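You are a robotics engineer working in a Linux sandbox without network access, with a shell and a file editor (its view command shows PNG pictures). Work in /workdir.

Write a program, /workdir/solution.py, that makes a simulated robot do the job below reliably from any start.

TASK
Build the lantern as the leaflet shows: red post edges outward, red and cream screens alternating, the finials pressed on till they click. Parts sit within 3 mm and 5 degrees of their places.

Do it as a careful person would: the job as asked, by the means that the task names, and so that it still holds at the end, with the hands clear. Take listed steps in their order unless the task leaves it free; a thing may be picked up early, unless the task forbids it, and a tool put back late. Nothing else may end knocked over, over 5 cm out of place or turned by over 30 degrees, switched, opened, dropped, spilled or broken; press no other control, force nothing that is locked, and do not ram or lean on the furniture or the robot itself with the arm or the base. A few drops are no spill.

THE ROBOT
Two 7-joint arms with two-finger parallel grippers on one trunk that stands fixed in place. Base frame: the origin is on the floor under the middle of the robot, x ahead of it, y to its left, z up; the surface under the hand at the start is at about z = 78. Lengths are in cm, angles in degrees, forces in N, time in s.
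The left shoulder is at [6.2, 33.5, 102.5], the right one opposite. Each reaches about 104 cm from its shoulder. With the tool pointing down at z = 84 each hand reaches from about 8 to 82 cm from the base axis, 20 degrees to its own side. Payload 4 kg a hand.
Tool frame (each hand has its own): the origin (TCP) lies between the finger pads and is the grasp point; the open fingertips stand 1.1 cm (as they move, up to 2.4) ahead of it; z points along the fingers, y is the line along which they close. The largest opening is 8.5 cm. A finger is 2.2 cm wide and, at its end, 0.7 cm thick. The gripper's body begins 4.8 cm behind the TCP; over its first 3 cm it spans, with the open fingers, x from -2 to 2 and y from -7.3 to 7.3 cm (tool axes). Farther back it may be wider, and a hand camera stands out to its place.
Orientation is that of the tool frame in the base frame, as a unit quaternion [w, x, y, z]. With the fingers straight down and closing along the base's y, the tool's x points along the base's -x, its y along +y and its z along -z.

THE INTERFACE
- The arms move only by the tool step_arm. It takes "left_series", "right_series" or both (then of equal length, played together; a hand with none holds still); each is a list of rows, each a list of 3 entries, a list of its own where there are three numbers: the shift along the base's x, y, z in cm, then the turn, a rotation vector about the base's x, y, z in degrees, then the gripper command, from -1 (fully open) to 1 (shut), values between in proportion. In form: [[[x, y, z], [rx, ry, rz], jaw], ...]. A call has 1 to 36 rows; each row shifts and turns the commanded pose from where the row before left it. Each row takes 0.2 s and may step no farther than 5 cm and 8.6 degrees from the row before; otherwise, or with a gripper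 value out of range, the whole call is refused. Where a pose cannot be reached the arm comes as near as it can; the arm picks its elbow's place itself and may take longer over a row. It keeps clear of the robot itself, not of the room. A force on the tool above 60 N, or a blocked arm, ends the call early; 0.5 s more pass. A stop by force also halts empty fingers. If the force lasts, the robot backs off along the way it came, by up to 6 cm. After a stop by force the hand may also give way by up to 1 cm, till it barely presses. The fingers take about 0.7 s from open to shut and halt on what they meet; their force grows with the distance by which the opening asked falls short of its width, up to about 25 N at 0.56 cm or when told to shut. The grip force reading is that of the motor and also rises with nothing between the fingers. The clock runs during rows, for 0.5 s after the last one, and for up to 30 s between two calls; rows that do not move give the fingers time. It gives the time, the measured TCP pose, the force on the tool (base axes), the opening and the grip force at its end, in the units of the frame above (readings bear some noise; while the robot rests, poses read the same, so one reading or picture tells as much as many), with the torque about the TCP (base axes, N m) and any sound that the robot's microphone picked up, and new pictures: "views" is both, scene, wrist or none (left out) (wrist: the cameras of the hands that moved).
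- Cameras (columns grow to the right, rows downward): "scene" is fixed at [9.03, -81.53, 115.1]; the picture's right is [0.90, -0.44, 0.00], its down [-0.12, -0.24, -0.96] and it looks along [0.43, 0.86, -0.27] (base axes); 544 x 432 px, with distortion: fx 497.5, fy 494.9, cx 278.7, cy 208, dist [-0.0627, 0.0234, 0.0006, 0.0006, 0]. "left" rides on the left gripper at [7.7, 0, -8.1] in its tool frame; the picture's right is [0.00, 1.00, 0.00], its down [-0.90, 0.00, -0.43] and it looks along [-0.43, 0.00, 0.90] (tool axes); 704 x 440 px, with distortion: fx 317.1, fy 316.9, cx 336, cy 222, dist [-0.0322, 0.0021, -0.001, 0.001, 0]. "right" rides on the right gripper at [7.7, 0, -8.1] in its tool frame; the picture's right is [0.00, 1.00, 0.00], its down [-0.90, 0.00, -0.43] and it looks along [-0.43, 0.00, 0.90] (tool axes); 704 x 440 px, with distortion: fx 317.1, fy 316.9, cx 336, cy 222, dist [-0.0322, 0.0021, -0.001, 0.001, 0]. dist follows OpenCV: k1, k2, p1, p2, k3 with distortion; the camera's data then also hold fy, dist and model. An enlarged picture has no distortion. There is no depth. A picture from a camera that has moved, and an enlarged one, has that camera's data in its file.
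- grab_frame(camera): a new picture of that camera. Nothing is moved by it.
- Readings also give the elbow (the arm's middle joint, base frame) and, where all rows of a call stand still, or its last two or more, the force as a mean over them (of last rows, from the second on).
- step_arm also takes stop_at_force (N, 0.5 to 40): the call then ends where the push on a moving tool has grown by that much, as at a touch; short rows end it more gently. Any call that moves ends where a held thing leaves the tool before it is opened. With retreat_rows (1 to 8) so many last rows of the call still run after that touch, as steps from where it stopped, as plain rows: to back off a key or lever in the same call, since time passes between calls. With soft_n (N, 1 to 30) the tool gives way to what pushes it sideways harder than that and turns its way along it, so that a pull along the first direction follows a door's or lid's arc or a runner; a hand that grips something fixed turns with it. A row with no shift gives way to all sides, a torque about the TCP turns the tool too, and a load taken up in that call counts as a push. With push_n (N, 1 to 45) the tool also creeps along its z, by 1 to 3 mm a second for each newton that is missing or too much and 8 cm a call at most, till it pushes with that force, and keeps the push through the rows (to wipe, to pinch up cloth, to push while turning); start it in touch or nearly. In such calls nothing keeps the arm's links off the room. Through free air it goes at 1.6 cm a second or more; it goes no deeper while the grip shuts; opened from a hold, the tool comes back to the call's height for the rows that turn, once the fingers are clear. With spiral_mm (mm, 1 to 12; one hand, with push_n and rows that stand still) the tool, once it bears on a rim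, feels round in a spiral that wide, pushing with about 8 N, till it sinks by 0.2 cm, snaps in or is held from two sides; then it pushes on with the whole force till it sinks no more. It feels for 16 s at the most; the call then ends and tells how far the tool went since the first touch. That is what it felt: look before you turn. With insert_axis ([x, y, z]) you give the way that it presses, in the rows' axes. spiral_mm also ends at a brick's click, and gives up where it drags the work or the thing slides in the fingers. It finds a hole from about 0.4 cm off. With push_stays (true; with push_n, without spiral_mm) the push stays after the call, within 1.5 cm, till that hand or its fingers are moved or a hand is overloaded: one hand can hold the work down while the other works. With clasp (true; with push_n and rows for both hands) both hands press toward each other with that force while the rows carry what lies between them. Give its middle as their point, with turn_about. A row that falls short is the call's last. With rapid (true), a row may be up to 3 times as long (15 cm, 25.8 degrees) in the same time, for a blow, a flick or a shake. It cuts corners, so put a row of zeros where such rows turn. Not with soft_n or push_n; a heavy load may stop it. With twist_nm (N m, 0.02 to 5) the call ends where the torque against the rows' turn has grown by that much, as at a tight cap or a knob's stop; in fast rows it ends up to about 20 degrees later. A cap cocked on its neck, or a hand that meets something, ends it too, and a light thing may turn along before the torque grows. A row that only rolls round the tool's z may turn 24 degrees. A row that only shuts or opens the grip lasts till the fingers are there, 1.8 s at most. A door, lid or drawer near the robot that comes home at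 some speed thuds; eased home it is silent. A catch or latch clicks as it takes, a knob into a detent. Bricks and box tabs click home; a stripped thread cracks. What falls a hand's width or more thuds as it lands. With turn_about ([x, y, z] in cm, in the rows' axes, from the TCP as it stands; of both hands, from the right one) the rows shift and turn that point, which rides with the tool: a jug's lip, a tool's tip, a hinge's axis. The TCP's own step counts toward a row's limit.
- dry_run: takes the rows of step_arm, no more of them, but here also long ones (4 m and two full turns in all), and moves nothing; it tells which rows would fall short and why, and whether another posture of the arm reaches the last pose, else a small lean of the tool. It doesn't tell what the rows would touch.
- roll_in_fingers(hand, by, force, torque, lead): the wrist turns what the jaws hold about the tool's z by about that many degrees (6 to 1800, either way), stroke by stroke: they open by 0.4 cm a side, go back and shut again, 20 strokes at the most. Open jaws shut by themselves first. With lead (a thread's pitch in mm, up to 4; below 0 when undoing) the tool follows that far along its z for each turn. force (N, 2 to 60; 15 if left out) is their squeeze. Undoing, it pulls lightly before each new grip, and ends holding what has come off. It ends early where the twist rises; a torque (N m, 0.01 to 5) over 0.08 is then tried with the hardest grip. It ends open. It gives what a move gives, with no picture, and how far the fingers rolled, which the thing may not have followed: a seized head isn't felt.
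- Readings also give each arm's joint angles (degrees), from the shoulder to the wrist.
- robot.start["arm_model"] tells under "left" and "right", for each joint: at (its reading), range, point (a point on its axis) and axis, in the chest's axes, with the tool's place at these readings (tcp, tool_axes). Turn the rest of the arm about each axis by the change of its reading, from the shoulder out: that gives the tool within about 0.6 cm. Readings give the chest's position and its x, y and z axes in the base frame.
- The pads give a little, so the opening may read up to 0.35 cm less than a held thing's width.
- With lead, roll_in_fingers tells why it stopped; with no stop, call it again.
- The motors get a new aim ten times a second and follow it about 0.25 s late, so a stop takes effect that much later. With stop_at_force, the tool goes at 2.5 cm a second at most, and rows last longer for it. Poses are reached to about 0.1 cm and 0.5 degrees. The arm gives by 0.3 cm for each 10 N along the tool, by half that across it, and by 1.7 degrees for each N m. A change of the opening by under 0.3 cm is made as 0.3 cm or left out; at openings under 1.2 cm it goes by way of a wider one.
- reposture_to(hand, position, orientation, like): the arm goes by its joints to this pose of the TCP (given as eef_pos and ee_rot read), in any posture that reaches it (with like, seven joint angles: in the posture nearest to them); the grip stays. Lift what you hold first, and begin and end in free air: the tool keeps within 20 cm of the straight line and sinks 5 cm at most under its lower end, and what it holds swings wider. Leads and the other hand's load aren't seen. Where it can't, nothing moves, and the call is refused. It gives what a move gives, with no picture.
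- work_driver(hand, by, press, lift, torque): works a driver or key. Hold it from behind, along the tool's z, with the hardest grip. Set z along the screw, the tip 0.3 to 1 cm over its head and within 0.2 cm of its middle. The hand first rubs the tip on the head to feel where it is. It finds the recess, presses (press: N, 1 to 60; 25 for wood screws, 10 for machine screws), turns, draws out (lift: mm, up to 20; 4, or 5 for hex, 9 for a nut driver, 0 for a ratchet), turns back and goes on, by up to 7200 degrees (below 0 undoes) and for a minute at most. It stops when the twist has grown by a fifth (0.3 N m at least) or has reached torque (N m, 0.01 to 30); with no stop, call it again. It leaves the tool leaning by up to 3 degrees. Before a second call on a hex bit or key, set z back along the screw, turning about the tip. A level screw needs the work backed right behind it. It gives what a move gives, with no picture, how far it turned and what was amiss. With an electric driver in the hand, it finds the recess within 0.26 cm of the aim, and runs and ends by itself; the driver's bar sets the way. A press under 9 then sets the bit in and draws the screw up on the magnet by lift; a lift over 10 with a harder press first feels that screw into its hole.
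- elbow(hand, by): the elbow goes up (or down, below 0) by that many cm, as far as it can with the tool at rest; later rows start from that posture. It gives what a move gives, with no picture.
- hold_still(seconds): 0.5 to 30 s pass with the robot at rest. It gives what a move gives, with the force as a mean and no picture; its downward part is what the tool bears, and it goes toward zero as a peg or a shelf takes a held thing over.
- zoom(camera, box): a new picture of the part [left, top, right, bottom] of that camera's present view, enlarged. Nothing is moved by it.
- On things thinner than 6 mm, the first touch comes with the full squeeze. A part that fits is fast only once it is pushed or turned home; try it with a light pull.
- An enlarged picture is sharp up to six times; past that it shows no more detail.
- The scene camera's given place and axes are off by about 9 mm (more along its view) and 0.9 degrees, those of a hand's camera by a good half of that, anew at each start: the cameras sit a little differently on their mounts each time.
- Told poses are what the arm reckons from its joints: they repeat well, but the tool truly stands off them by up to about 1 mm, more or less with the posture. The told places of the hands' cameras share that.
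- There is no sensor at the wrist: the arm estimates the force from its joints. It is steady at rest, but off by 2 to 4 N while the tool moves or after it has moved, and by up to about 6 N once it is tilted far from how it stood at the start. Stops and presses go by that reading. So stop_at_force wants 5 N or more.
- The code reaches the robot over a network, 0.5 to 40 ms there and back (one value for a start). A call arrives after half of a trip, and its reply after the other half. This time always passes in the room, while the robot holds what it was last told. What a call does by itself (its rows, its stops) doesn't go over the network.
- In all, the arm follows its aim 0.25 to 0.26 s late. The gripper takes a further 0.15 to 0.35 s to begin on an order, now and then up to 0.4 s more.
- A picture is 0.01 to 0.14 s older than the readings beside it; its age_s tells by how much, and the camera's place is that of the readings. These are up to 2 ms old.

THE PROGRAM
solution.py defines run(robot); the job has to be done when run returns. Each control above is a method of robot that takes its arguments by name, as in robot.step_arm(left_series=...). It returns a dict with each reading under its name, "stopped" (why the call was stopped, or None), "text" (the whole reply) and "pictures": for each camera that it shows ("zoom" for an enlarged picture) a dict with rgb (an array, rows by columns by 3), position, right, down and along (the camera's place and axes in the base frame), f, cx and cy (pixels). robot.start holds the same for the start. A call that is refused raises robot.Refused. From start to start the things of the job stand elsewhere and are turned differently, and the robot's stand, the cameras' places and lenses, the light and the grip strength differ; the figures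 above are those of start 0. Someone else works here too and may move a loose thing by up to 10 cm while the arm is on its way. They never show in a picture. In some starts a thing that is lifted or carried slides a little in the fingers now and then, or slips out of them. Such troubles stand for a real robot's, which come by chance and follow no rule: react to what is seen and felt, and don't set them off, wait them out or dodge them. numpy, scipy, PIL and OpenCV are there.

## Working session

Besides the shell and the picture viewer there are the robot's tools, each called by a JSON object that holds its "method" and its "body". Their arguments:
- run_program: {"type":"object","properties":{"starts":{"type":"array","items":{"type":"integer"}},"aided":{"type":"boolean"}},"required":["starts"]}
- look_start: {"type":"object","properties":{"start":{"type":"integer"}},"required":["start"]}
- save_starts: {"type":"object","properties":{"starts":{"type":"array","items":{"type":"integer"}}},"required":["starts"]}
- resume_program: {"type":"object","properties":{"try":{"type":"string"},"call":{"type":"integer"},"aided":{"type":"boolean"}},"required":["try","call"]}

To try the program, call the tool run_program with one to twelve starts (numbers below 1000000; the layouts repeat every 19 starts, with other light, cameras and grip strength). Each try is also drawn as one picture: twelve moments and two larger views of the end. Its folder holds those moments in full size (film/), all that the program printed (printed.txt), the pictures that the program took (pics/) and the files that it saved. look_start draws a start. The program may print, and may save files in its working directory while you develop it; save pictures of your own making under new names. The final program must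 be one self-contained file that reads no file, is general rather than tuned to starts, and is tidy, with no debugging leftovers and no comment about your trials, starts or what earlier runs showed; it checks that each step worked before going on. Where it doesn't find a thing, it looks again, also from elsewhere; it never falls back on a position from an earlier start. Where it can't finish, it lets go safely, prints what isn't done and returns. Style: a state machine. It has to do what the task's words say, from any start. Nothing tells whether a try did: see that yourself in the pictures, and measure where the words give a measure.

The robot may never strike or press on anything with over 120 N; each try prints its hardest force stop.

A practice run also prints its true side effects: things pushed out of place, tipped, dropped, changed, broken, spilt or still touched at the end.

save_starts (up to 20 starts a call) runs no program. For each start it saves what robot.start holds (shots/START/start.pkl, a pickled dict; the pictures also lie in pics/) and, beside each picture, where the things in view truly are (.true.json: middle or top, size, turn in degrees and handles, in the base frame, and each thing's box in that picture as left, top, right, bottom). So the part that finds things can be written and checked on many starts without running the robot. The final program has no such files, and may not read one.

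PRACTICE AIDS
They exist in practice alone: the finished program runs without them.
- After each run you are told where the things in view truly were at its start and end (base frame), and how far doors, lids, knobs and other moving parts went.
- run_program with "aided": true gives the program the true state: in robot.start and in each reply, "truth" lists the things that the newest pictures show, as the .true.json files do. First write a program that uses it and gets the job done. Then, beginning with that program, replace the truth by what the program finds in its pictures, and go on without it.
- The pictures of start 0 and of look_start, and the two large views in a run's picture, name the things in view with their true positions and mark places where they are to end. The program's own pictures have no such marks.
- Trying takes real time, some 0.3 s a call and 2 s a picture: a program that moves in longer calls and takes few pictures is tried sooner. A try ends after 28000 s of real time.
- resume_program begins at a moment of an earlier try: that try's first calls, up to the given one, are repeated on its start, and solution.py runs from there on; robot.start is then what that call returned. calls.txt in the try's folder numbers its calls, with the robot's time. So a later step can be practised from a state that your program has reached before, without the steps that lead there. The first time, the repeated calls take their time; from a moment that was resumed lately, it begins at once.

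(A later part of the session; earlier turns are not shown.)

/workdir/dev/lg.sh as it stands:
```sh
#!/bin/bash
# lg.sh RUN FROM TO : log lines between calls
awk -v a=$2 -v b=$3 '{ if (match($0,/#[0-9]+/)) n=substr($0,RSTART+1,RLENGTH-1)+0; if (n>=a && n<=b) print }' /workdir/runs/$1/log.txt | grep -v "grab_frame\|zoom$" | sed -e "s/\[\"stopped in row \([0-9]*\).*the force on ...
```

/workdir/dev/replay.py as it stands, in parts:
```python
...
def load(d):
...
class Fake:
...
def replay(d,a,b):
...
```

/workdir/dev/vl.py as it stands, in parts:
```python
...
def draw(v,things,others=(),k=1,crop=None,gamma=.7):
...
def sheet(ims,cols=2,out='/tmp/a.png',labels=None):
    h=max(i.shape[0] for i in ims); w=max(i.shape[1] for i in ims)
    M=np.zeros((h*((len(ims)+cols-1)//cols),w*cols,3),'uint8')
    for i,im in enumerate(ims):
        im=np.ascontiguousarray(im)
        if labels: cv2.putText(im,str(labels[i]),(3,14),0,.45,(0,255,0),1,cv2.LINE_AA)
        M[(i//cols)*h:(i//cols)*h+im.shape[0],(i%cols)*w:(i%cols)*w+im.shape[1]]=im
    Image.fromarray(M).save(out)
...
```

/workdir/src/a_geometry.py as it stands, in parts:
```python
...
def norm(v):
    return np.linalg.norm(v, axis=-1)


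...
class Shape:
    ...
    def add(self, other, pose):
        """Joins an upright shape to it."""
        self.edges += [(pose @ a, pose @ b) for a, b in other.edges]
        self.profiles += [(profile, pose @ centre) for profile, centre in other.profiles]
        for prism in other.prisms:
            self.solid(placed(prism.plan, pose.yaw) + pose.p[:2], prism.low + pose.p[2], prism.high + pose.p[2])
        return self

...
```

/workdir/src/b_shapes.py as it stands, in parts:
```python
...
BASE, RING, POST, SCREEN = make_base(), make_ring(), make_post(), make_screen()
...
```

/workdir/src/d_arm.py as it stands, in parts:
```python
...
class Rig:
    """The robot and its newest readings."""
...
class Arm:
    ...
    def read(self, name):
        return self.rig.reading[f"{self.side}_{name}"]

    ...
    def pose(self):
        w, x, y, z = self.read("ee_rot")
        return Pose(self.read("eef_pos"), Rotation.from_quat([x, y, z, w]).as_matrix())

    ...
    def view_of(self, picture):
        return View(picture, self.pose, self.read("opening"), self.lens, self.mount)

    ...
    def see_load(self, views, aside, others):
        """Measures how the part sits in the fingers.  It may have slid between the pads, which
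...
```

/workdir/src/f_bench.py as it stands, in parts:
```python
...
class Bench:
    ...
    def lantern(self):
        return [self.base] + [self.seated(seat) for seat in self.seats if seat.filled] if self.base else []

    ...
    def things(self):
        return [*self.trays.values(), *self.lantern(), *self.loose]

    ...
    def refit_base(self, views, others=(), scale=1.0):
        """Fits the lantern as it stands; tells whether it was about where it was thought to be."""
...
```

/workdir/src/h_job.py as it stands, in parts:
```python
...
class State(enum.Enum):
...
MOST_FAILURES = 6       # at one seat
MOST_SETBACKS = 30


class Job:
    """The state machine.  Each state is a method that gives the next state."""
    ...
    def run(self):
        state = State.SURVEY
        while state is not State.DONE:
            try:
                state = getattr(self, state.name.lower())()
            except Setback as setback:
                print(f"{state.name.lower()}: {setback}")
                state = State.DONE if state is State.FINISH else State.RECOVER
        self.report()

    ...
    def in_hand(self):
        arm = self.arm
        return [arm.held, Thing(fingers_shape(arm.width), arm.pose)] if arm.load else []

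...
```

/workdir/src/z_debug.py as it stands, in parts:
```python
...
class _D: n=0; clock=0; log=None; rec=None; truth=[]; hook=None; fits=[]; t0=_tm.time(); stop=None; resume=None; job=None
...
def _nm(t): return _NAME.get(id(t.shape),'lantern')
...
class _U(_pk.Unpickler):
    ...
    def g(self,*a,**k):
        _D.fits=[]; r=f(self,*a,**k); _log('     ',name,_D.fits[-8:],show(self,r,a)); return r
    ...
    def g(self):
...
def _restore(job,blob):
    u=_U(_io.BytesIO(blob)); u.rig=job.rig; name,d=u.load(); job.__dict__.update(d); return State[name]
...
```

```bash
cd /workdir; python3 - <<'E'
s=open('src/h_job.py').read()
s=s.replace("""        while state is not State.DONE:
            try:
""","""        for count in itertools.count():
            if state is State.DONE:
                break
            if count > MOST_STATES:
                state = State.FINISH
            try:
""")
s=s.replace("MOST_SETBACKS = 30\n","MOST_SETBACKS = 30\nMOST_STATES = 400\n")
open('src/h_job.py','w').write(s)
# shorten the record of the looping run
import pickle
f=open('runs/012_start13/rec.pkl','rb'); g=open('/tmp/rec13.pkl','wb')
for k in range(560): pickle.dump(pickle.load(f),g)
g.close()
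E
mv /tmp/rec13.pkl runs/012_start13/rec.pkl; dev/lg.sh 012_start3 288 322; dev/lg.sh 012_start8 248 270;  dev/lg.sh 012_start9 200 215
```

```text
      confirm [0.92] SCREEN [ 52.82 -33.9   78.83] az3 ln0.3 ERR[-0.01 -0.01  0.03] tyaw-88.0 ttilt0 moved [-0.07 -0.09 -0.  ]
  #290 t345 step r 5  [52.7, -33.84, 93.64] F [0.4, 0.0, -0.6] o 2.35 
  #291 t348 step r 9 f8.0 [52.74, -33.86, 89.63] F [-0.1, 0.2, 0.1] o 2.35 
  #292 t350 step r 1  [52.74, -33.86, 89.63] F [0.0, 0.0, 0.0] o 0.4 
  #293 t352 step r 6 f25 [52.73, -33.84, 92.71] F [0.7, -0.5, -0.6] o 0.4 
== CARRY #293 t352 real538 red screen@30 
  #295 t357 step r 22  [54.3, 4.2, 106.35] F [-0.2, 1.1, -0.9] o 0.4 
== ALIGN #295 t357 real544 red screen@30 
      see_load [0.78, 0.79, 0.87] ('SCREEN [54.29  4.06 95.55] az55 ln0.2 ERR[ 0.01 -0.14  0.05] tyaw-35.0 ttilt0', 'slid', ([-0.1 , -0.11, -0.01]), ([0.13, 0.13, 0.23]))
      refit_base [0.7] (True, 'BASE [50.4  -1.65 80.7 ] az26 ln0.0 ERR[ 0.   -0.05  0.05] tyaw-95.0 ttilt0')
== INSERT #299 t357 real550 red screen@30 
  #300 t359 step r 5  [54.31, 4.27, 104.1] F [0.2, 0.1, 0.6] o 0.4 
  #301 t361 step r 26 f8.0 [54.32, 4.33, 103.55] F [-0.1, -0.3, 0.0] o 0.4 STOP8
  #302 t378 step r 1 {'push_n': 12, 'spiral_mm': 3} [54.11, 4.47, 103.48] F [0.2, 0.3, 8.1] o 0.4 ['the right tool went since the first touch: [-0.22, 0.13, -0.06]']
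  #303 t383 step r 25 f16.0 [53.78, 5.29, 96.98] F [-1.7, 2.4, 2.7] o 0.4 STOP16
  #304 t388 step r 12 f30 [53.89, 5.13, 104.12] F [0.4, 0.6, -0.5] o 0.4 
!! SETBACK the red screen does not go in
== RECOVER #304 t388 real601 red screen@30 
== CARRY #304 t388 real601 red screen@30 
  #306 t390 step r 9  [54.35, 4.08, 106.41] F [-0.3, 0.9, -1.2] o 0.4 
== ALIGN #306 t390 real604 red screen@30 
      see_load [0.51, 0.46, 0.68] ('SCREEN [54.33  3.9  95.61] az55 ln0.2 ERR[-1.56  0.9  -1.69] tyaw-35.0 ttilt51', 'slid', ([-0.11, -0.15, -0.01]), ([0.15, 0.02, 0.43]))
      refit_base [0.26] (False, 'BASE [50.4  -1.65 80.7 ] az26 ln0.0 ERR[-0.9  -0.25  0.05] tyaw-94.0 ttilt0')
      refit_base [0.37] (False, 'BASE [50.4  -1.65 80.7 ] az26 ln0.0 ERR[-0.9  -0.25  0.05] tyaw-94.0 ttilt0')
  #312 t393 step r 9  [51.02, -4.94, 116.13] F [0.6, 0.8, -0.5] o 0.4 
      spot_base [0.62] (True, 'BASE [51.38 -1.34 80.7 ] az23 ln0.0 ERR[0.08 0.06 0.05] tyaw-94.0 ttilt0')
      refit_base [0.47] (False, 'BASE [51.38 -1.34 80.7 ] az23 ln0.0 ERR[0.08 0.06 0.05] tyaw-94.0 ttilt0')
!! SETBACK the base had to be found again
== RECOVER #313 t393 real614 red screen@30 
== CARRY #313 t393 real614 red screen@30 
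  #315 t396 step r 9  [55.59, 4.39, 106.28] F [-0.6, 1.2, -0.9] o 0.4 
== ALIGN #315 t396 real617 red screen@30 
      see_load [0.53, 0.51, 0.68] ('SCREEN [55.6   4.18 95.48] az54 ln0.1 ERR[-1.51  0.89 -1.72] tyaw-36.0 ttilt52', 'slid', ([-0.11, -0.16, -0.01]), ([ 0.18, -0.01,  0.49]))
      refit_base [0.5] (True, 'BASE [51.53 -1.4  80.7 ] az25 ln0.0 ERR[0.23 0.   0.05] tyaw-94.0 ttilt0')
== INSERT #318 t396 real620 red screen@30 
  #319 t399 step r 5  [55.46, 4.35, 104.09] F [0.0, 0.0, -0.6] o 0.4 
  #320 t402 step r 25 f8.0 [55.52, 4.36, 102.39] F [-0.8, 0.1, -0.5] o 0.4 STOP11
  #321 t406 step r 24 f16.0 [55.09, 4.9, 97.65] F [-3.4, 0.9, 2.4] o 0.4 STOP14
  #322 t410 step r 11 f30 [55.19, 4.9, 104.2] F [-0.1, -0.1, -1.1] o 0.4 
!! SETBACK the red screen does not go in
== RECOVER #322 t410 real638 red screen@30 
== CARRY #322 t410 real638 red screen@30 
  #248 t326 step r 6 f25 [61.13, -22.07, 92.59] F [0.7, 1.0, -0.4] o 0.4 
== CARRY #248 t326 real498 red screen@-90 
  #250 t331 step r 23  [53.04, -9.02, 106.37] F [-2.0, -0.2, -1.7] o 0.4 
== ALIGN #250 t331 real505 red screen@-90 
      see_load [0.62, 0.71, 0.7] ('SCREEN [53.07 -8.98 95.06] az-76 ln0.3 ERR[-0.07  0.03  0.06] tyaw-165.0 ttilt0', 'slid', ([-0.02, -0.06,  0.5 ]), ([ 0.05, -0.01,  1.28]))
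      refit_base [0.72] (True, 'BASE [51.29 -2.32 80.7 ] az15 ln0.0 ERR[-0.01 -0.02  0.05] tyaw15.0 ttilt0')
== INSERT #253 t331 real510 red screen@-90 
  #254 t334 step r 5  [53.05, -9.08, 104.55] F [-2.0, 0.5, 0.2] o 0.4 
  #255 t335 step r 25 f8.0 [53.12, -9.09, 104.03] F [-1.8, 0.8, 0.1] o 0.4 STOP6
  #256 t352 step r 1 {'push_n': 12, 'spiral_mm': 3} [52.98, -9.27, 103.99] F [-0.4, 1.4, 6.1] o 0.4 ['the right tool went since the first touch: [-0.14, -0.17, -0.03]']
  #257 t360 step r 25 f16.0 [52.48, -9.01, 91.32] F [-6.1, 4.3, 4.6] o 0.43 
      refit_base [0.24] (False, 'BASE [51.29 -2.32 80.7 ] az15 ln0.0 ERR[-1.11  1.18 -0.05] tyaw23.0 ttilt0')
      refit_base [0.43] (False, 'BASE [51.29 -2.32 80.7 ] az15 ln0.0 ERR[-1.11  1.18 -0.05] tyaw23.0 ttilt0')
  #261 t364 step r 14  [52.59, -1.94, 115.91] F [-0.2, -0.5, 1.6] o 0.4 
      spot_base [0.59] (False, 'BASE [51.29 -2.32 80.7 ] az15 ln0.0 ERR[-1.11  1.18  0.05] tyaw23.0 ttilt0')
  #264 t365 step r 5  [46.65, 4.17, 116.11] F [0.3, 0.0, -1.1] o 0.4 
      spot_base [0.51] (False, 'BASE [51.29 -2.32 80.7 ] az15 ln0.0 ERR[-1.11  1.18  0.05] tyaw23.0 ttilt0')
  #267 t368 step r 6  [46.76, -7.83, 116.27] F [-2.0, 1.5, -0.9] o 0.4 
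      spot_base [0.7] (True, 'BASE [ 44.43 -27.87  80.7 ] az33 ln0.0 ERR[ -7.97 -24.37   0.05] tyaw23.0 ttilt0')
      refit_base [0.31] (False, 'BASE [ 44.43 -27.87  80.7 ] az33 ln0.0 ERR[ -7.97 -24.37   0.05] tyaw23.0 ttilt0')
!! SETBACK the base had to be found again
== RECOVER #268 t368 real579 red screen@-90 
== CARRY #268 t368 real579 red screen@-90 
  #270 t371 step r 11  [38.96, -41.09, 110.31] F [-0.8, 1.3, 0.0] o 0.4 
  #201 t263 step r 21  [56.12, 2.72, 106.55] F [-0.1, 0.9, 0.2] o 0.41 
== ALIGN #201 t263 real423 red screen@30 
      see_load [0.81, 0.81, 0.9] ('SCREEN [55.96  2.72 95.68] az43 ln0.3 ERR[-0.31  0.1  -0.02] tyaw-46.0 ttilt0', 'slid', ([ 0.05, -0.1 ,  0.07]), ([0.22, 0.  , 0.91]))
      refit_base [0.73] (True, 'BASE [51.1  -2.15 80.7 ] az14 ln0.0 ERR[ 0.   -0.05  0.05] tyaw14.0 ttilt0')
== INSERT #205 t263 real431 red screen@30 
  #206 t265 step r 5  [56.16, 2.66, 104.13] F [-0.2, 0.9, 1.1] o 0.41 
  #207 t268 step r 25 f8.0 [56.15, 2.65, 103.57] F [0.1, 0.4, 1.5] o 0.41 STOP8
  #208 t285 step r 1 {'push_n': 12, 'spiral_mm': 3} [56.02, 2.58, 103.56] F [0.7, 1.8, 7.6] o 0.41 ['the right tool went since the first touch: [-0.15, -0.18, 0.0]']
  #209 t292 step r 25 f16.0 [55.91, 2.98, 90.87] F [1.2, 6.1, 4.8] o 0.41 
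      refit_base [0.2] (False, 'BASE [51.1  -2.15 80.7 ] az14 ln0.0 ERR[-2.    0.05  0.05] tyaw2.0 ttilt0')
      refit_base [0.42] (False, 'BASE [51.1  -2.15 80.7 ] az14 ln0.0 ERR[-2.    0.05  0.05] tyaw2.0 ttilt0')
  #213 t296 step r 18  [51.6, -5.57, 115.42] F [0.2, 0.4, 1.9] o 0.41 
      spot_base [0.65] (True, 'BASE [53.09 -2.22 80.7 ] az-1 ln0.0 ERR[-0.01  0.08  0.05] tyaw1.0 ttilt0')
      refit_base [0.54] (True, 'BASE [53.02 -2.26 80.7 ] az-0 ln0.0 ERR[-0.08  0.04  0.05] tyaw1.0 ttilt0')
!! SETBACK the base had to be found again
== RECOVER #214 t296 real504 red screen@30 
== CARRY #214 t296 real504 red screen@30 
```

```bash
cd /workdir; cat > /tmp/t11.py <<'E'
import sys; sys.argv=['x']
exec(open('/workdir/dev/replay.py').read())
ims=[];lab=[]
for run,a,b in (('012_start3',296,299),('012_start8',251,253),('012_start9',202,205)):
    job,out=replay(run,a,b)
    held=out[2][1]; lant=out[3][1]; v=out[2][3][-1]; side=out[0][3][-1]
    c=held.pose@[0,0,0]
    far=max((held.pose@[0,y,-1.5] for y in (-3.5,3.5)),key=lambda p:-norm(p-v.eye))
    ims.append(draw(v,[held,lant],[held,lant],k=2,crop=((far*2+c)/3,704,440))); ims.append(draw(side,[held,lant],[held,lant])); lab+=[run,run]
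sheet(ims,2,labels=lab)
E
python3 /tmp/t11.py
```

```text
DIVERGED at 253 grab_frame vs zoomTraceback (most recent call last):
  File "/tmp/t11.py", line 6, in <module>
    held=out[2][1]; lant=out[3][1]; v=out[2][3][-1]; side=out[0][3][-1]
         ~~~^^^
IndexError: list index out of range
```

View /tmp/a.png

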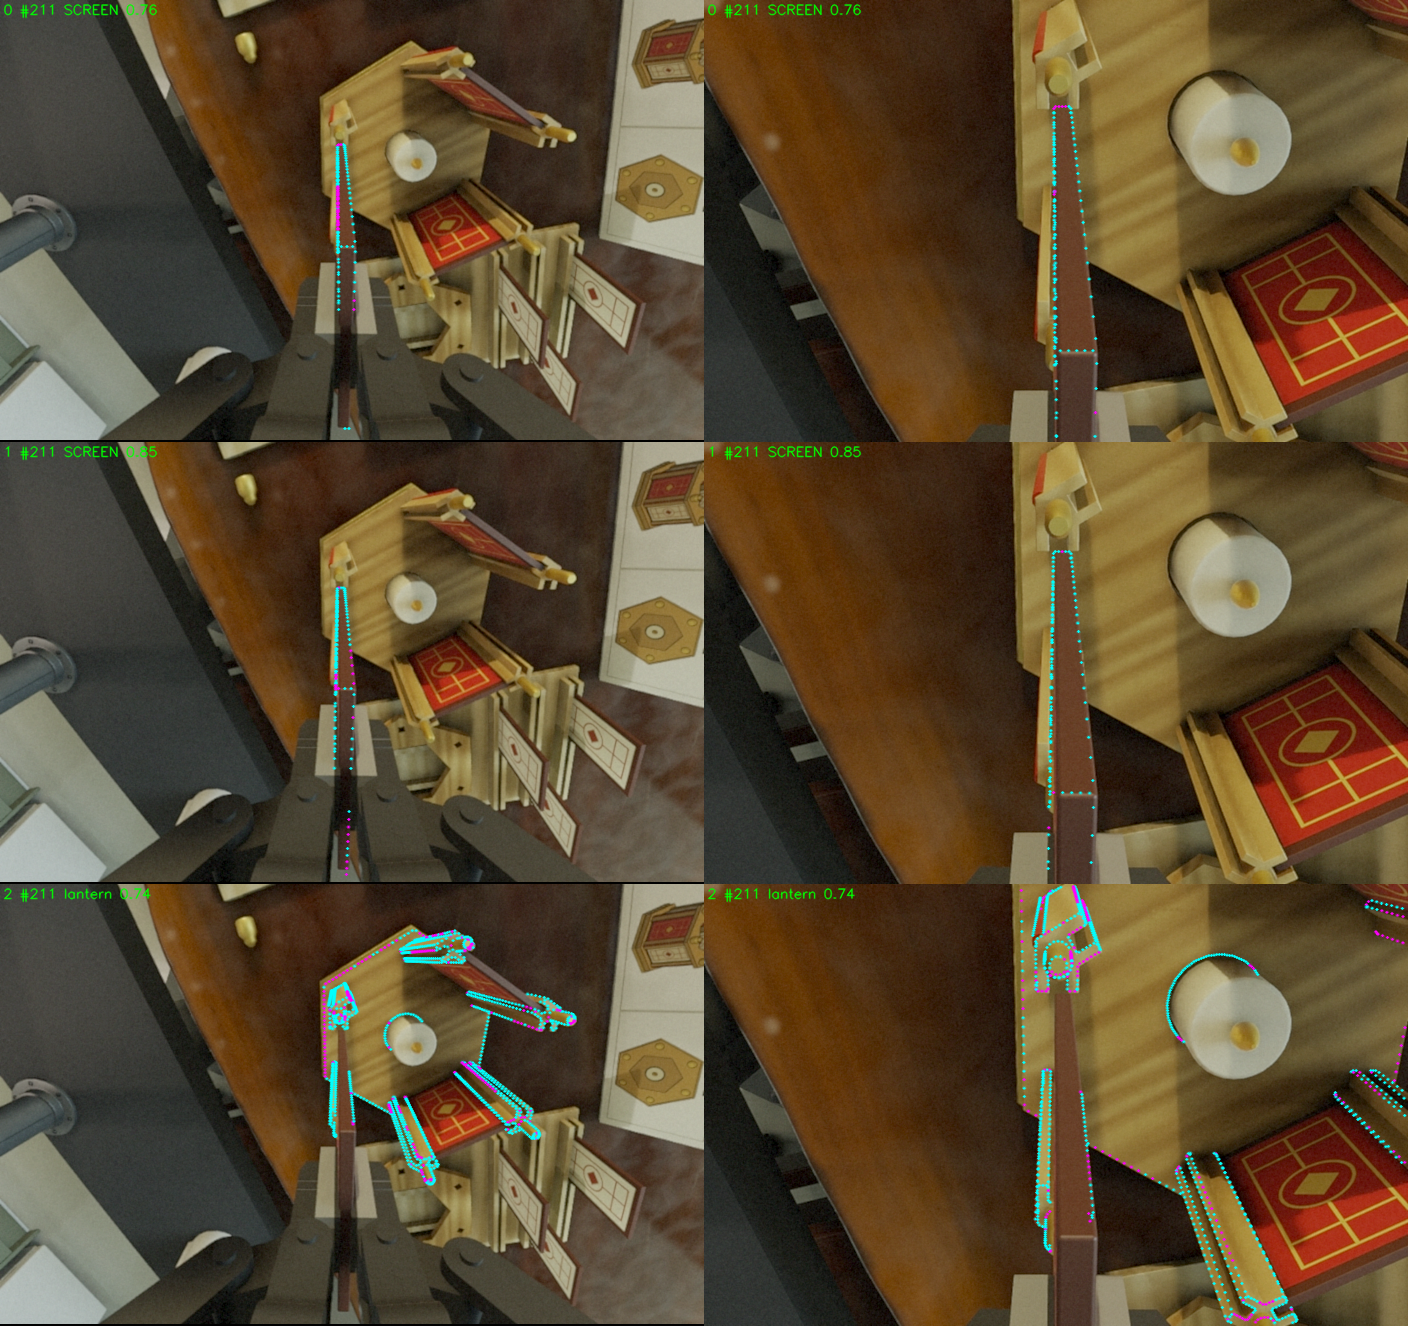

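```bash
cd /workdir; cat >> dev/replay.py <<'E'
_cache={}
def rec(d):
    if d not in _cache: _cache.clear(); _cache[d]=load(d)
    return _cache[d]
def reading_at(d,n):
    start,calls,_=rec(d); return ([start]+[calls[k][2] for k in sorted(calls) if k<=n and isinstance(calls[k][2],dict) and 'clock' in calls[k][2]])[-1]
def state_at(d,n):
    start,calls,states=rec(d); job=Job.__new__(Job); job.rig=Rig(Fake(d,start,calls,0)); job.rig.reading=reading_at(d,n)
    _restore(job,[s for s in states if s[0]<=n][-1][1]); _D.job=job; return job
def view_at(job,d,n):
    name,a,r=rec(d)[1][n]; keep=job.rig.reading; job.rig.reading=reading_at(d,n); p=list(r['pictures'].values())[0]
    v=job.arms[a['camera']].view_of(dict(p,rgb=cv2.imdecode(np.frombuffer(p['rgb'],'uint8'),1))); job.rig.reading=keep; v.side=a['camera']; v.n=n; v.truth=r.get('truth'); return v
def pics_after(job,d,n):
    """the pictures taken after call n up to the next move"""
    calls=rec(d)[1]; out=[]; n+=1
    while n in calls and calls[n][0] in ('grab_frame','zoom'): out.append(view_at(job,d,n)); n+=1
    return out
def aligns(d,kind=''):
    return [(int(m[1]),m[2]) for m in re.finditer(r'== ALIGN #(\d+) \S+ \S+ (.*?) *\n',open('/workdir/runs/%s/log.txt'%d).read()) if kind in m[2]]
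E
cat > /tmp/t11.py <<'E'
import sys; sys.argv=['x']
exec(open('/workdir/dev/replay.py').read())
ims=[];lab=[]
for run,n in (('012_start3',295),('012_start8',250),('012_start9',201)):
    job=state_at(run,n); V=pics_after(job,run,n); arm=job.arm; b=job.bench
    arm.see_load(V[:2],V[-1:],b.things()); b.refit_base(V[:2],job.in_hand())
    held=arm.held; v=V[1]; L=[t for t in b.lantern() if t.shape is POST]
    far=max((held.pose@[0,y,-1.5] for y in (-3.5,3.5)),key=lambda p:-norm(p-v.eye))
    ims.append(draw(v,[held]+L,[held]+L,k=2,crop=((far*3+held.pose.p)/4,500,440))); ims.append(draw(V[-1],[held]+L,[held]+L)); lab+=[run,run]
    print([ (t['name'],t['centre'],t.get('tilt')) for t in v.truth if 'post' in t['name']]); print([t.pose@[-.13,0,6.25] for t in L])
sheet(ims,2,labels=lab)
E
rm /tmp/a.png; python3 /tmp/t11.py
```

```text
[('lantern post', [57.5, 1.7, 87.0], 0), ('lantern post', [49.7, -9.4, 87.0], 0), ('lantern post', [56.8, -6.1, 87.0], 0), ('lantern post', [43.9, 2.9, 87.0], 0), ('lantern post', [51.0, 6.3, 87.0], 0), ('lantern post', [43.2, -4.9, 87.0], 0)]
[array([57.5 ,  1.74, 86.95]), array([51.01,  6.19, 86.95]), array([43.91,  2.8 , 86.95]), array([43.3 , -5.05, 86.95]), array([49.79, -9.5 , 86.95]), array([56.89, -6.11, 86.95])]
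[('lantern post', [49.2, -9.9, 87.0], 0), ('lantern post', [58.9, -0.4, 87.0], 0), ('lantern post', [56.8, -7.9, 87.0], 0), ('lantern post', [45.8, 3.3, 87.0], 0), ('lantern post', [43.6, -4.3, 87.0], 0), ('lantern post', [53.3, 5.3, 87.0], 0)]
[array([58.91, -0.34, 86.95]), array([53.38,  5.26, 86.95]), array([45.76,  3.28, 86.95]), array([43.68, -4.31, 86.95]), array([49.21, -9.91, 86.95]), array([56.82, -7.93, 86.95])]
[('lantern post', [48.8, -9.6, 87.0], 0), ('lantern post', [58.7, -0.2, 87.0], 0), ('lantern post', [56.5, -7.8, 87.0], 0), ('lantern post', [45.7, 3.6, 87.0], 0), ('lantern post', [43.4, -3.9, 87.0], 0), ('lantern post', [53.3, 5.5, 87.0], 0)]
[array([58.74, -0.23, 86.95]), array([53.26,  5.42, 86.95]), array([45.62,  3.5 , 86.95]), array([43.47, -4.07, 86.95]), array([48.95, -9.72, 86.95]), array([56.58, -7.8 , 86.95])]
```

View /tmp/a.png

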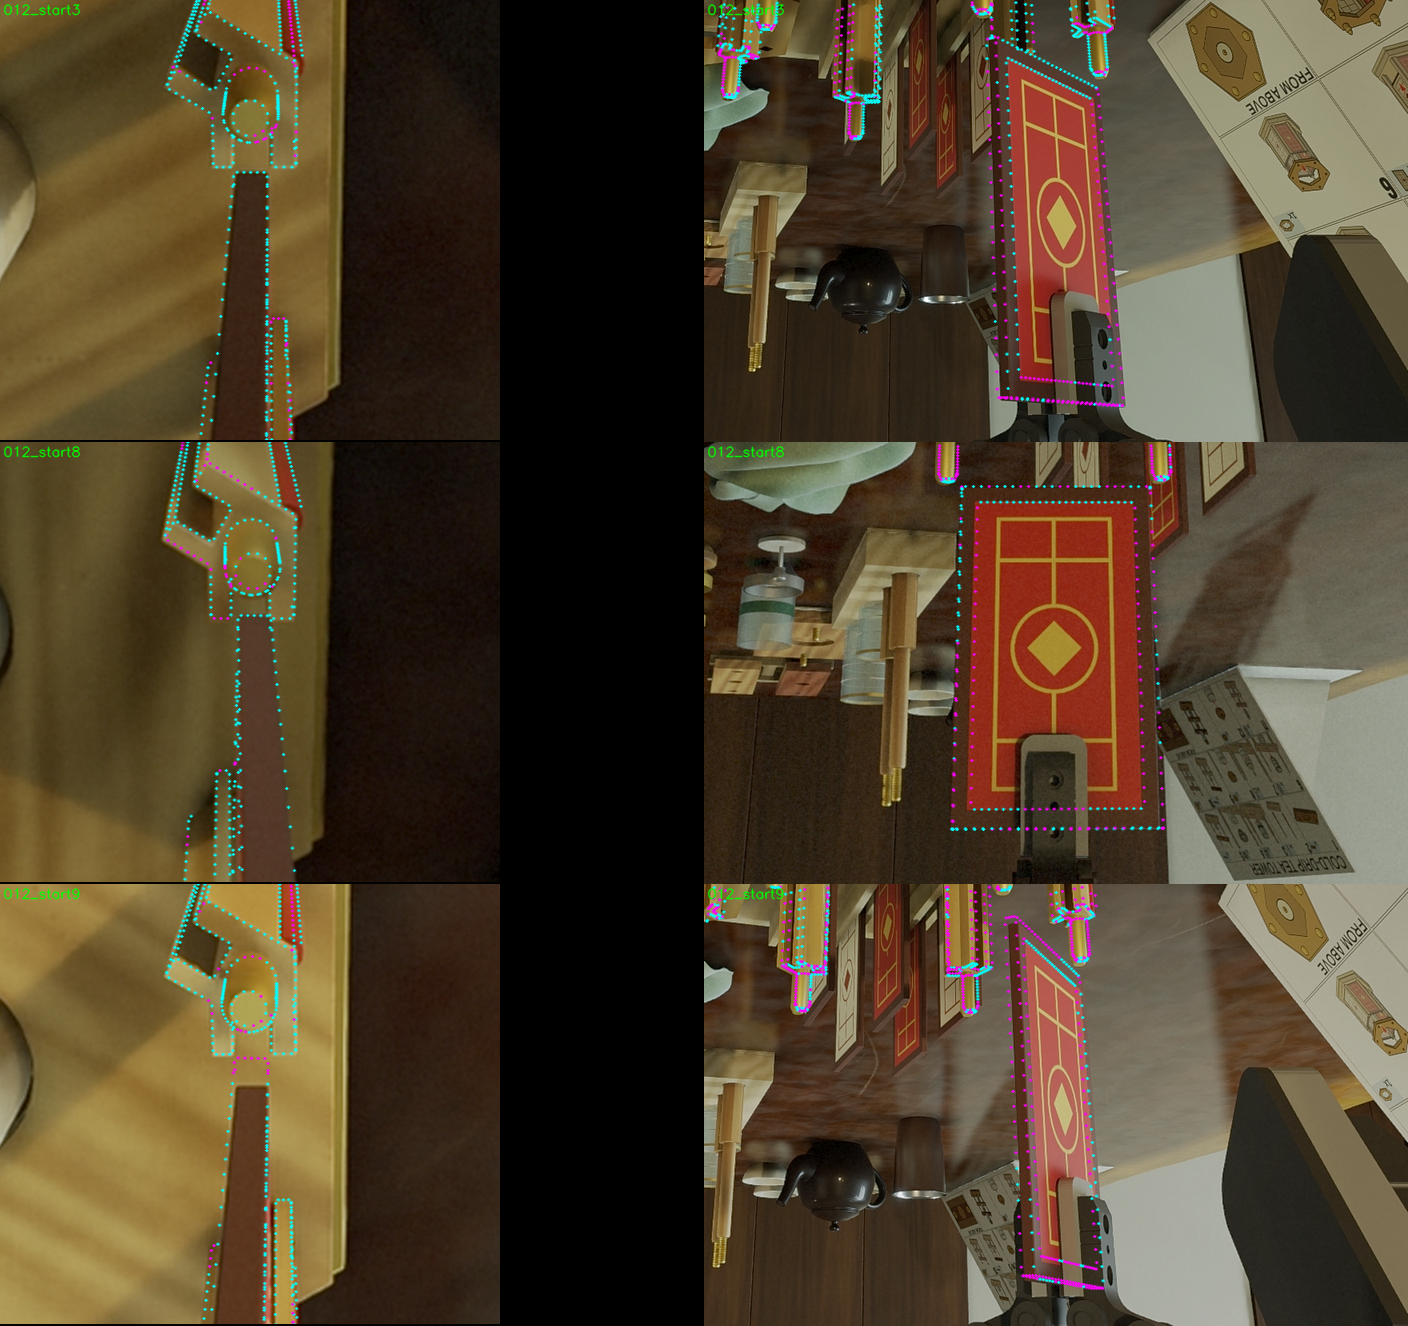

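```bash
cd /workdir; cat >> dev/replay.py <<'E'
def true_of(thing,views):
    key={'CANDLE':'candle','FINIAL':'finial','POST':'post','SCREEN':'screen','RING':'ring','BASE':'base'}[_nm(thing)]
    m={'POST':thing.pose@[-.13,0,6.25],'FINIAL':thing.pose@[0,0,1.235]}.get(_nm(thing),thing.middle)
    c=[a for v in views for a in (v.truth or []) if key in a['name']]
    if not c: return None,None
    a=min(c,key=lambda a:norm(np.array(a['centre'])-m)); d=np.array(a['centre'])-m
    return (d,a) if norm(d)<3 else (None,None)
E
cat > /tmp/t12.py <<'E'
import sys; sys.argv=['x']
exec(open('/workdir/dev/replay.py').read())
np.set_printoptions(precision=2)
for s in (3,4,6,7,8,9,10,13):
    run='012_start%d'%s; seen=set(); out=[]
    for n,name in aligns(run):
        if name in seen: continue
        seen.add(name)
        try: job=state_at(run,n); V=pics_after(job,run,n)
        except Exception: continue
        arm=job.arm
        if not V or not arm.load: continue
        d,a=true_of(arm.held,V)
        if d is None: out.append(name[:1]+'?'); continue
        dt=d@arm.pose.R
        out.append(name[:1]+('.' if norm(dt)<.24 and not a['tilt'] else '#%d%s t%s'%(n,dt,a['tilt'])))
    print(s,' '.join(out))
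E
python3 /tmp/t12.py
```

```text
3 p#171[ 0.11  0.03 -0.23] t1 p. p#213[ 0.12 -0.    0.04] t1 p. p. p. r.
4 c#58[0.15 0.03 0.07] t1 p. p. p. p. p#160[-0.06  0.07 -0.03] t1
6 p. p. p#136[ 0.04  0.01 -0.01] t1 p. p. p#202[ 0.16  0.02 -0.  ] t1 r. r. r. c. c.
7 p. p. p. p. p. p#196[0.12 0.03 0.02] t1 r. r#239[-0.01 -0.05  0.04] t1 r. c. c. c. r. f? f? f? f? f? f#509[ 0.19 -0.04 -0.06] t1
8 p#103[-0.01 -0.   -0.26] t0 p. p. p. p. p. r. r#250[-0.   -0.02  0.58] t0
9 c. p. p. p. p. p. p. r#201[-0.3   0.04 -0.03] t0
10 p#95[-0.01  0.02  0.04] t1 p. p. p#157[ 0.01 -0.02  0.02] t1 p. p. r. r. r. c. c#303[ 0.04  0.   -0.06] t1 c. r. f? f? f? f? f? f#518[ 0.06  0.04 -0.06] t1
13 p. p#138[ 0.14  0.   -0.01] t1 p. p#179[ 0.19  0.01 -0.03] t1 p. p. r. r. r. c. c. c. r#367[-0.05 -0.05 -0.08] t1 f? f?
```

```bash
cd /workdir; dev/lg.sh 012_start4 152 172; dev/lg.sh 012_start6 136 143;  dev/lg.sh 012_start6 180 188; dev/lg.sh 012_start6 202 209; dev/lg.sh 012_start6 311 318;  cat > /tmp/t11.py <<'E'
import sys; sys.argv=['x']
exec(open('/workdir/dev/replay.py').read())
ims=[];lab=[]
for run,n in (('012_start4',160),('012_start6',136),('012_start6',202)):
    job=state_at(run,n); V=pics_after(job,run,n); arm=job.arm; b=job.bench
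    arm.see_load(V[:2],V[-1:],b.things()); b.refit_base(V[:2],job.in_hand())
    held=arm.held; v=V[1]; L=b.lantern()
    ims.append(draw(v,[held]+L,[held]+L)); ims.append(draw(V[-1],[held]+L,[held]+L)); lab+=[run,run]
sheet(ims,2,labels=lab)
E
rm /tmp/a.png; python3 /tmp/t11.py
```

```text
  #152 t216 step l 10  [55.03, 25.19, 98.34] F [0.2, -0.5, 0.2] o 3.31 
      confirm [0.82, 0.52] POST [55.05 25.03 80.52] az-90 ln0.2 ERR[0.03 0.06 0.07] tyaw-90.0 ttilt0 moved [0.   0.   0.01]
  #155 t218 step l 4  [55.05, 25.16, 97.33] F [0.9, -1.3, 1.0] o 3.31 
  #156 t222 step l 10 f8.0 [55.0, 25.15, 91.34] F [0.7, 0.1, 0.7] o 3.31 
  #157 t223 step l 1  [55.0, 25.15, 91.34] F [0.2, 0.2, 1.4] o 1.73 
  #158 t225 step l 5 f25 [55.04, 25.14, 93.98] F [0.4, -0.6, 0.2] o 1.73 
== CARRY #158 t225 real347 post@180 
  #160 t229 step l 19  [39.47, -2.94, 94.14] F [0.8, -0.2, 0.1] o 1.73 
== ALIGN #160 t229 real353 post@180 
      see_load [0.76, 0.76, 0.81] ('POST [39.32 -3.07 83.34] az-173 ln0.7 ERR[ 0.03  0.01 -0.01] tyaw-173.0 ttilt1', 'slid', ([-0.  ,  0.05, -0.02]), ([ 0.16,  0.17, -0.12]))
      refit_base [0.73] (True, 'BASE [47.27 -2.23 80.7 ] az7 ln0.0 ERR[-0.03  0.07  0.05] tyaw7.0 ttilt0')
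== INSERT #163 t229 real356 post@180 
  #164 t232 step l 4  [39.54, -3.05, 93.62] F [0.8, -0.5, 0.4] o 1.73 
  #165 t234 step l 13 f8.0 [39.6, -3.02, 93.01] F [0.5, -0.5, 0.7] o 1.73 STOP7
  #166 t251 step l 1 {'push_n': 12, 'spiral_mm': 3} [39.48, -2.81, 92.86] F [0.1, -1.3, 9.0] o 1.73 ['the left tool went since the first touch: [-0.07, 0.21, -0.16]']
  #167 t253 step l 9 f16.0 [39.5, -2.69, 91.56] F [-0.7, -1.6, 20.0] o 1.73 
      refit_base [0.69] (True, 'BASE [47.28 -2.21 80.7 ] az6 ln0.0 ERR[-0.02  0.09  0.05] tyaw7.0 ttilt0')
  #169 t254 step l 1  [39.46, -2.47, 91.54] F [0.2, -2.6, 11.7] o 1.73 
  #170 t256 step l 1  [39.43, -2.43, 91.55] F [0.4, -1.7, 0.0] o 3.31 
  #171 t257 step l 4  [39.34, -2.0, 97.91] F [1.5, -0.1, 0.3] o 3.31 
== CHECK #171 t257 real410 post@180 
  #136 t196 step l 32  [55.96, -1.75, 94.01] F [2.6, -0.9, -0.5] o 1.72 
== ALIGN #136 t196 real295 post@60 
      see_load [0.77, 0.76, 0.79] ('POST [56.12 -1.84 83.25] az30 ln0.8 ERR[ 0.   -0.02 -0.  ] tyaw30.0 ttilt1', 'slid', ([-0.03,  0.02, -0.05]), ([ 0.29, -0.09, -0.38]))
      refit_base [0.75] (True, 'BASE [49.23 -5.8  80.7 ] az-30 ln0.0 ERR[ 0.03 -0.    0.05] tyaw-90.0 ttilt0')
== INSERT #139 t196 real299 post@60 
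  #140 t198 step l 4  [56.0, -1.79, 93.54] F [2.6, -0.8, -0.4] o 1.72 
  #141 t200 step l 13 f8.0 [56.07, -1.84, 92.99] F [0.9, -1.8, 1.6] o 1.72 STOP7
  #142 t209 step l 1 {'push_n': 12, 'spiral_mm': 3} [55.59, -1.95, 91.58] F [1.7, -0.6, -0.5] o 1.72 ['the left tool went since the first touch: [-0.48, -0.15, -1.4]', 'stopped in row 1 (left hand): i
  #143 t210 step l 3 f16.0 [55.78, -1.88, 91.56] F [1.2, 0.8, 6.9] o 1.72 
  #180 t258 step l 31  [49.13, 1.97, 94.12] F [2.4, -0.9, 1.2] o 1.72 
== ALIGN #180 t258 real412 post@120 
      see_load [0.83, 0.86, 0.85] ('POST [49.1   2.09 83.31] az91 ln0.1 ERR[ 0.01 -0.02  0.06] tyaw91.0 ttilt0', 'slid', ([ 0.02,  0.01, -0.  ]), ([ 0.35, -0.05, -0.25]))
      refit_base [0.75] (True, 'BASE [49.26 -5.79 80.7 ] az-30 ln0.0 ERR[0.06 0.01 0.05] tyaw-90.0 ttilt0')
== INSERT #183 t258 real415 post@120 
  #184 t260 step l 4  [49.28, 2.03, 93.57] F [0.7, -1.3, 3.0] o 1.72 
  #185 t262 step l 13 f8.0 [49.3, 2.02, 92.98] F [1.7, -2.5, 0.6] o 1.72 STOP7
  #186 t280 step l 1 {'push_n': 12, 'spiral_mm': 3} [49.11, 1.87, 91.56] F [5.5, 1.0, 8.8] o 1.72 ['the left tool went since the first touch: [-0.19, -0.11, -0.07]']
  #187 t282 step l 3 f16.0 [49.03, 1.87, 91.57] F [4.4, -0.1, 2.1] o 1.72 STOP1
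      refit_base [0.75] (True, 'BASE [49.25 -5.81 80.7 ] az-29 ln0.0 ERR[ 0.05 -0.01  0.05] tyaw-90.0 ttilt0')
  #202 t305 step l 24  [42.43, -1.96, 94.06] F [1.9, -1.8, 0.3] o 1.72 
== ALIGN #202 t305 real494 post@180 
      see_load [0.63, 0.73, 0.85] ('POST [42.32 -1.94 83.6 ] az150 ln1.2 ERR[-0.05 -0.11  0.35] tyaw150.0 ttilt1', 'slid', ([ 0.24,  0.01, -0.35]), ([ 0.08, -0.99,  0.53]))
      refit_base [0.69] (True, 'BASE [49.22 -5.74 80.7 ] az-30 ln0.0 ERR[0.02 0.06 0.05] tyaw-90.0 ttilt0')
== INSERT #205 t305 real497 post@180 
  #206 t307 step l 4  [42.56, -1.62, 93.24] F [2.0, -1.2, 1.6] o 1.72 
  #207 t309 step l 13 f8.0 [42.54, -1.63, 93.01] F [1.1, -0.6, 1.4] o 1.72 STOP5
  #208 t314 step l 1 {'push_n': 12, 'spiral_mm': 3} [42.39, -1.85, 91.6] F [1.2, -1.2, 1.9] o 1.72 ['the left tool went since the first touch: [-0.14, -0.17, -1.41]', 'stopped in row 1 (left hand): it
  #209 t316 step l 5 f16.0 [42.39, -1.89, 91.6] F [-0.5, 1.6, 16.4] o 1.72 
  #311 t464 step r 20  [52.89, -11.88, 106.39] F [-1.1, -1.0, -0.1] o 0.39 
== ALIGN #311 t464 real736 cream screen@-30 
      see_load [0.77, 0.69, 0.72] ('SCREEN [ 52.89 -11.78  95.6 ] az-58 ln0.3 ERR[-0.14  0.01 -0.  ] tyaw-149.0 ttilt0', 'slid', ([-0.  , -0.1 , -0.01]), ([ 0.  ,  0.06, -0.84]))
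      refit_base [0.64] (True, 'BASE [49.12 -5.81 80.7 ] az-29 ln0.0 ERR[-0.08 -0.01  0.05] tyaw-90.0 ttilt0')
== INSERT #314 t464 real739 cream screen@-30 
  #315 t467 step r 5  [52.74, -11.84, 104.1] F [-0.8, 0.6, -1.2] o 0.39 
  #316 t469 step r 26 f8.0 [52.79, -11.86, 103.51] F [0.1, 0.7, 0.6] o 0.39 STOP7
  #317 t493 step r 1 {'push_n': 12, 'spiral_mm': 3} [52.61, -11.61, 95.48] F [-0.5, -0.2, -0.8] o 0.39 ['the right tool went since the first touch: [-0.2, 0.25, -8.02]']
  #318 step_arm REFUSED step_arm was refused: row 1 steps farther than a row can; nothing moved
!! SETBACK step_arm was refused: row 1 steps farther than a row can; nothing moved
== RECOVER #318 t493 real802 cream screen@-30 
== CARRY #318 t493 real802 cream screen@-30 
```

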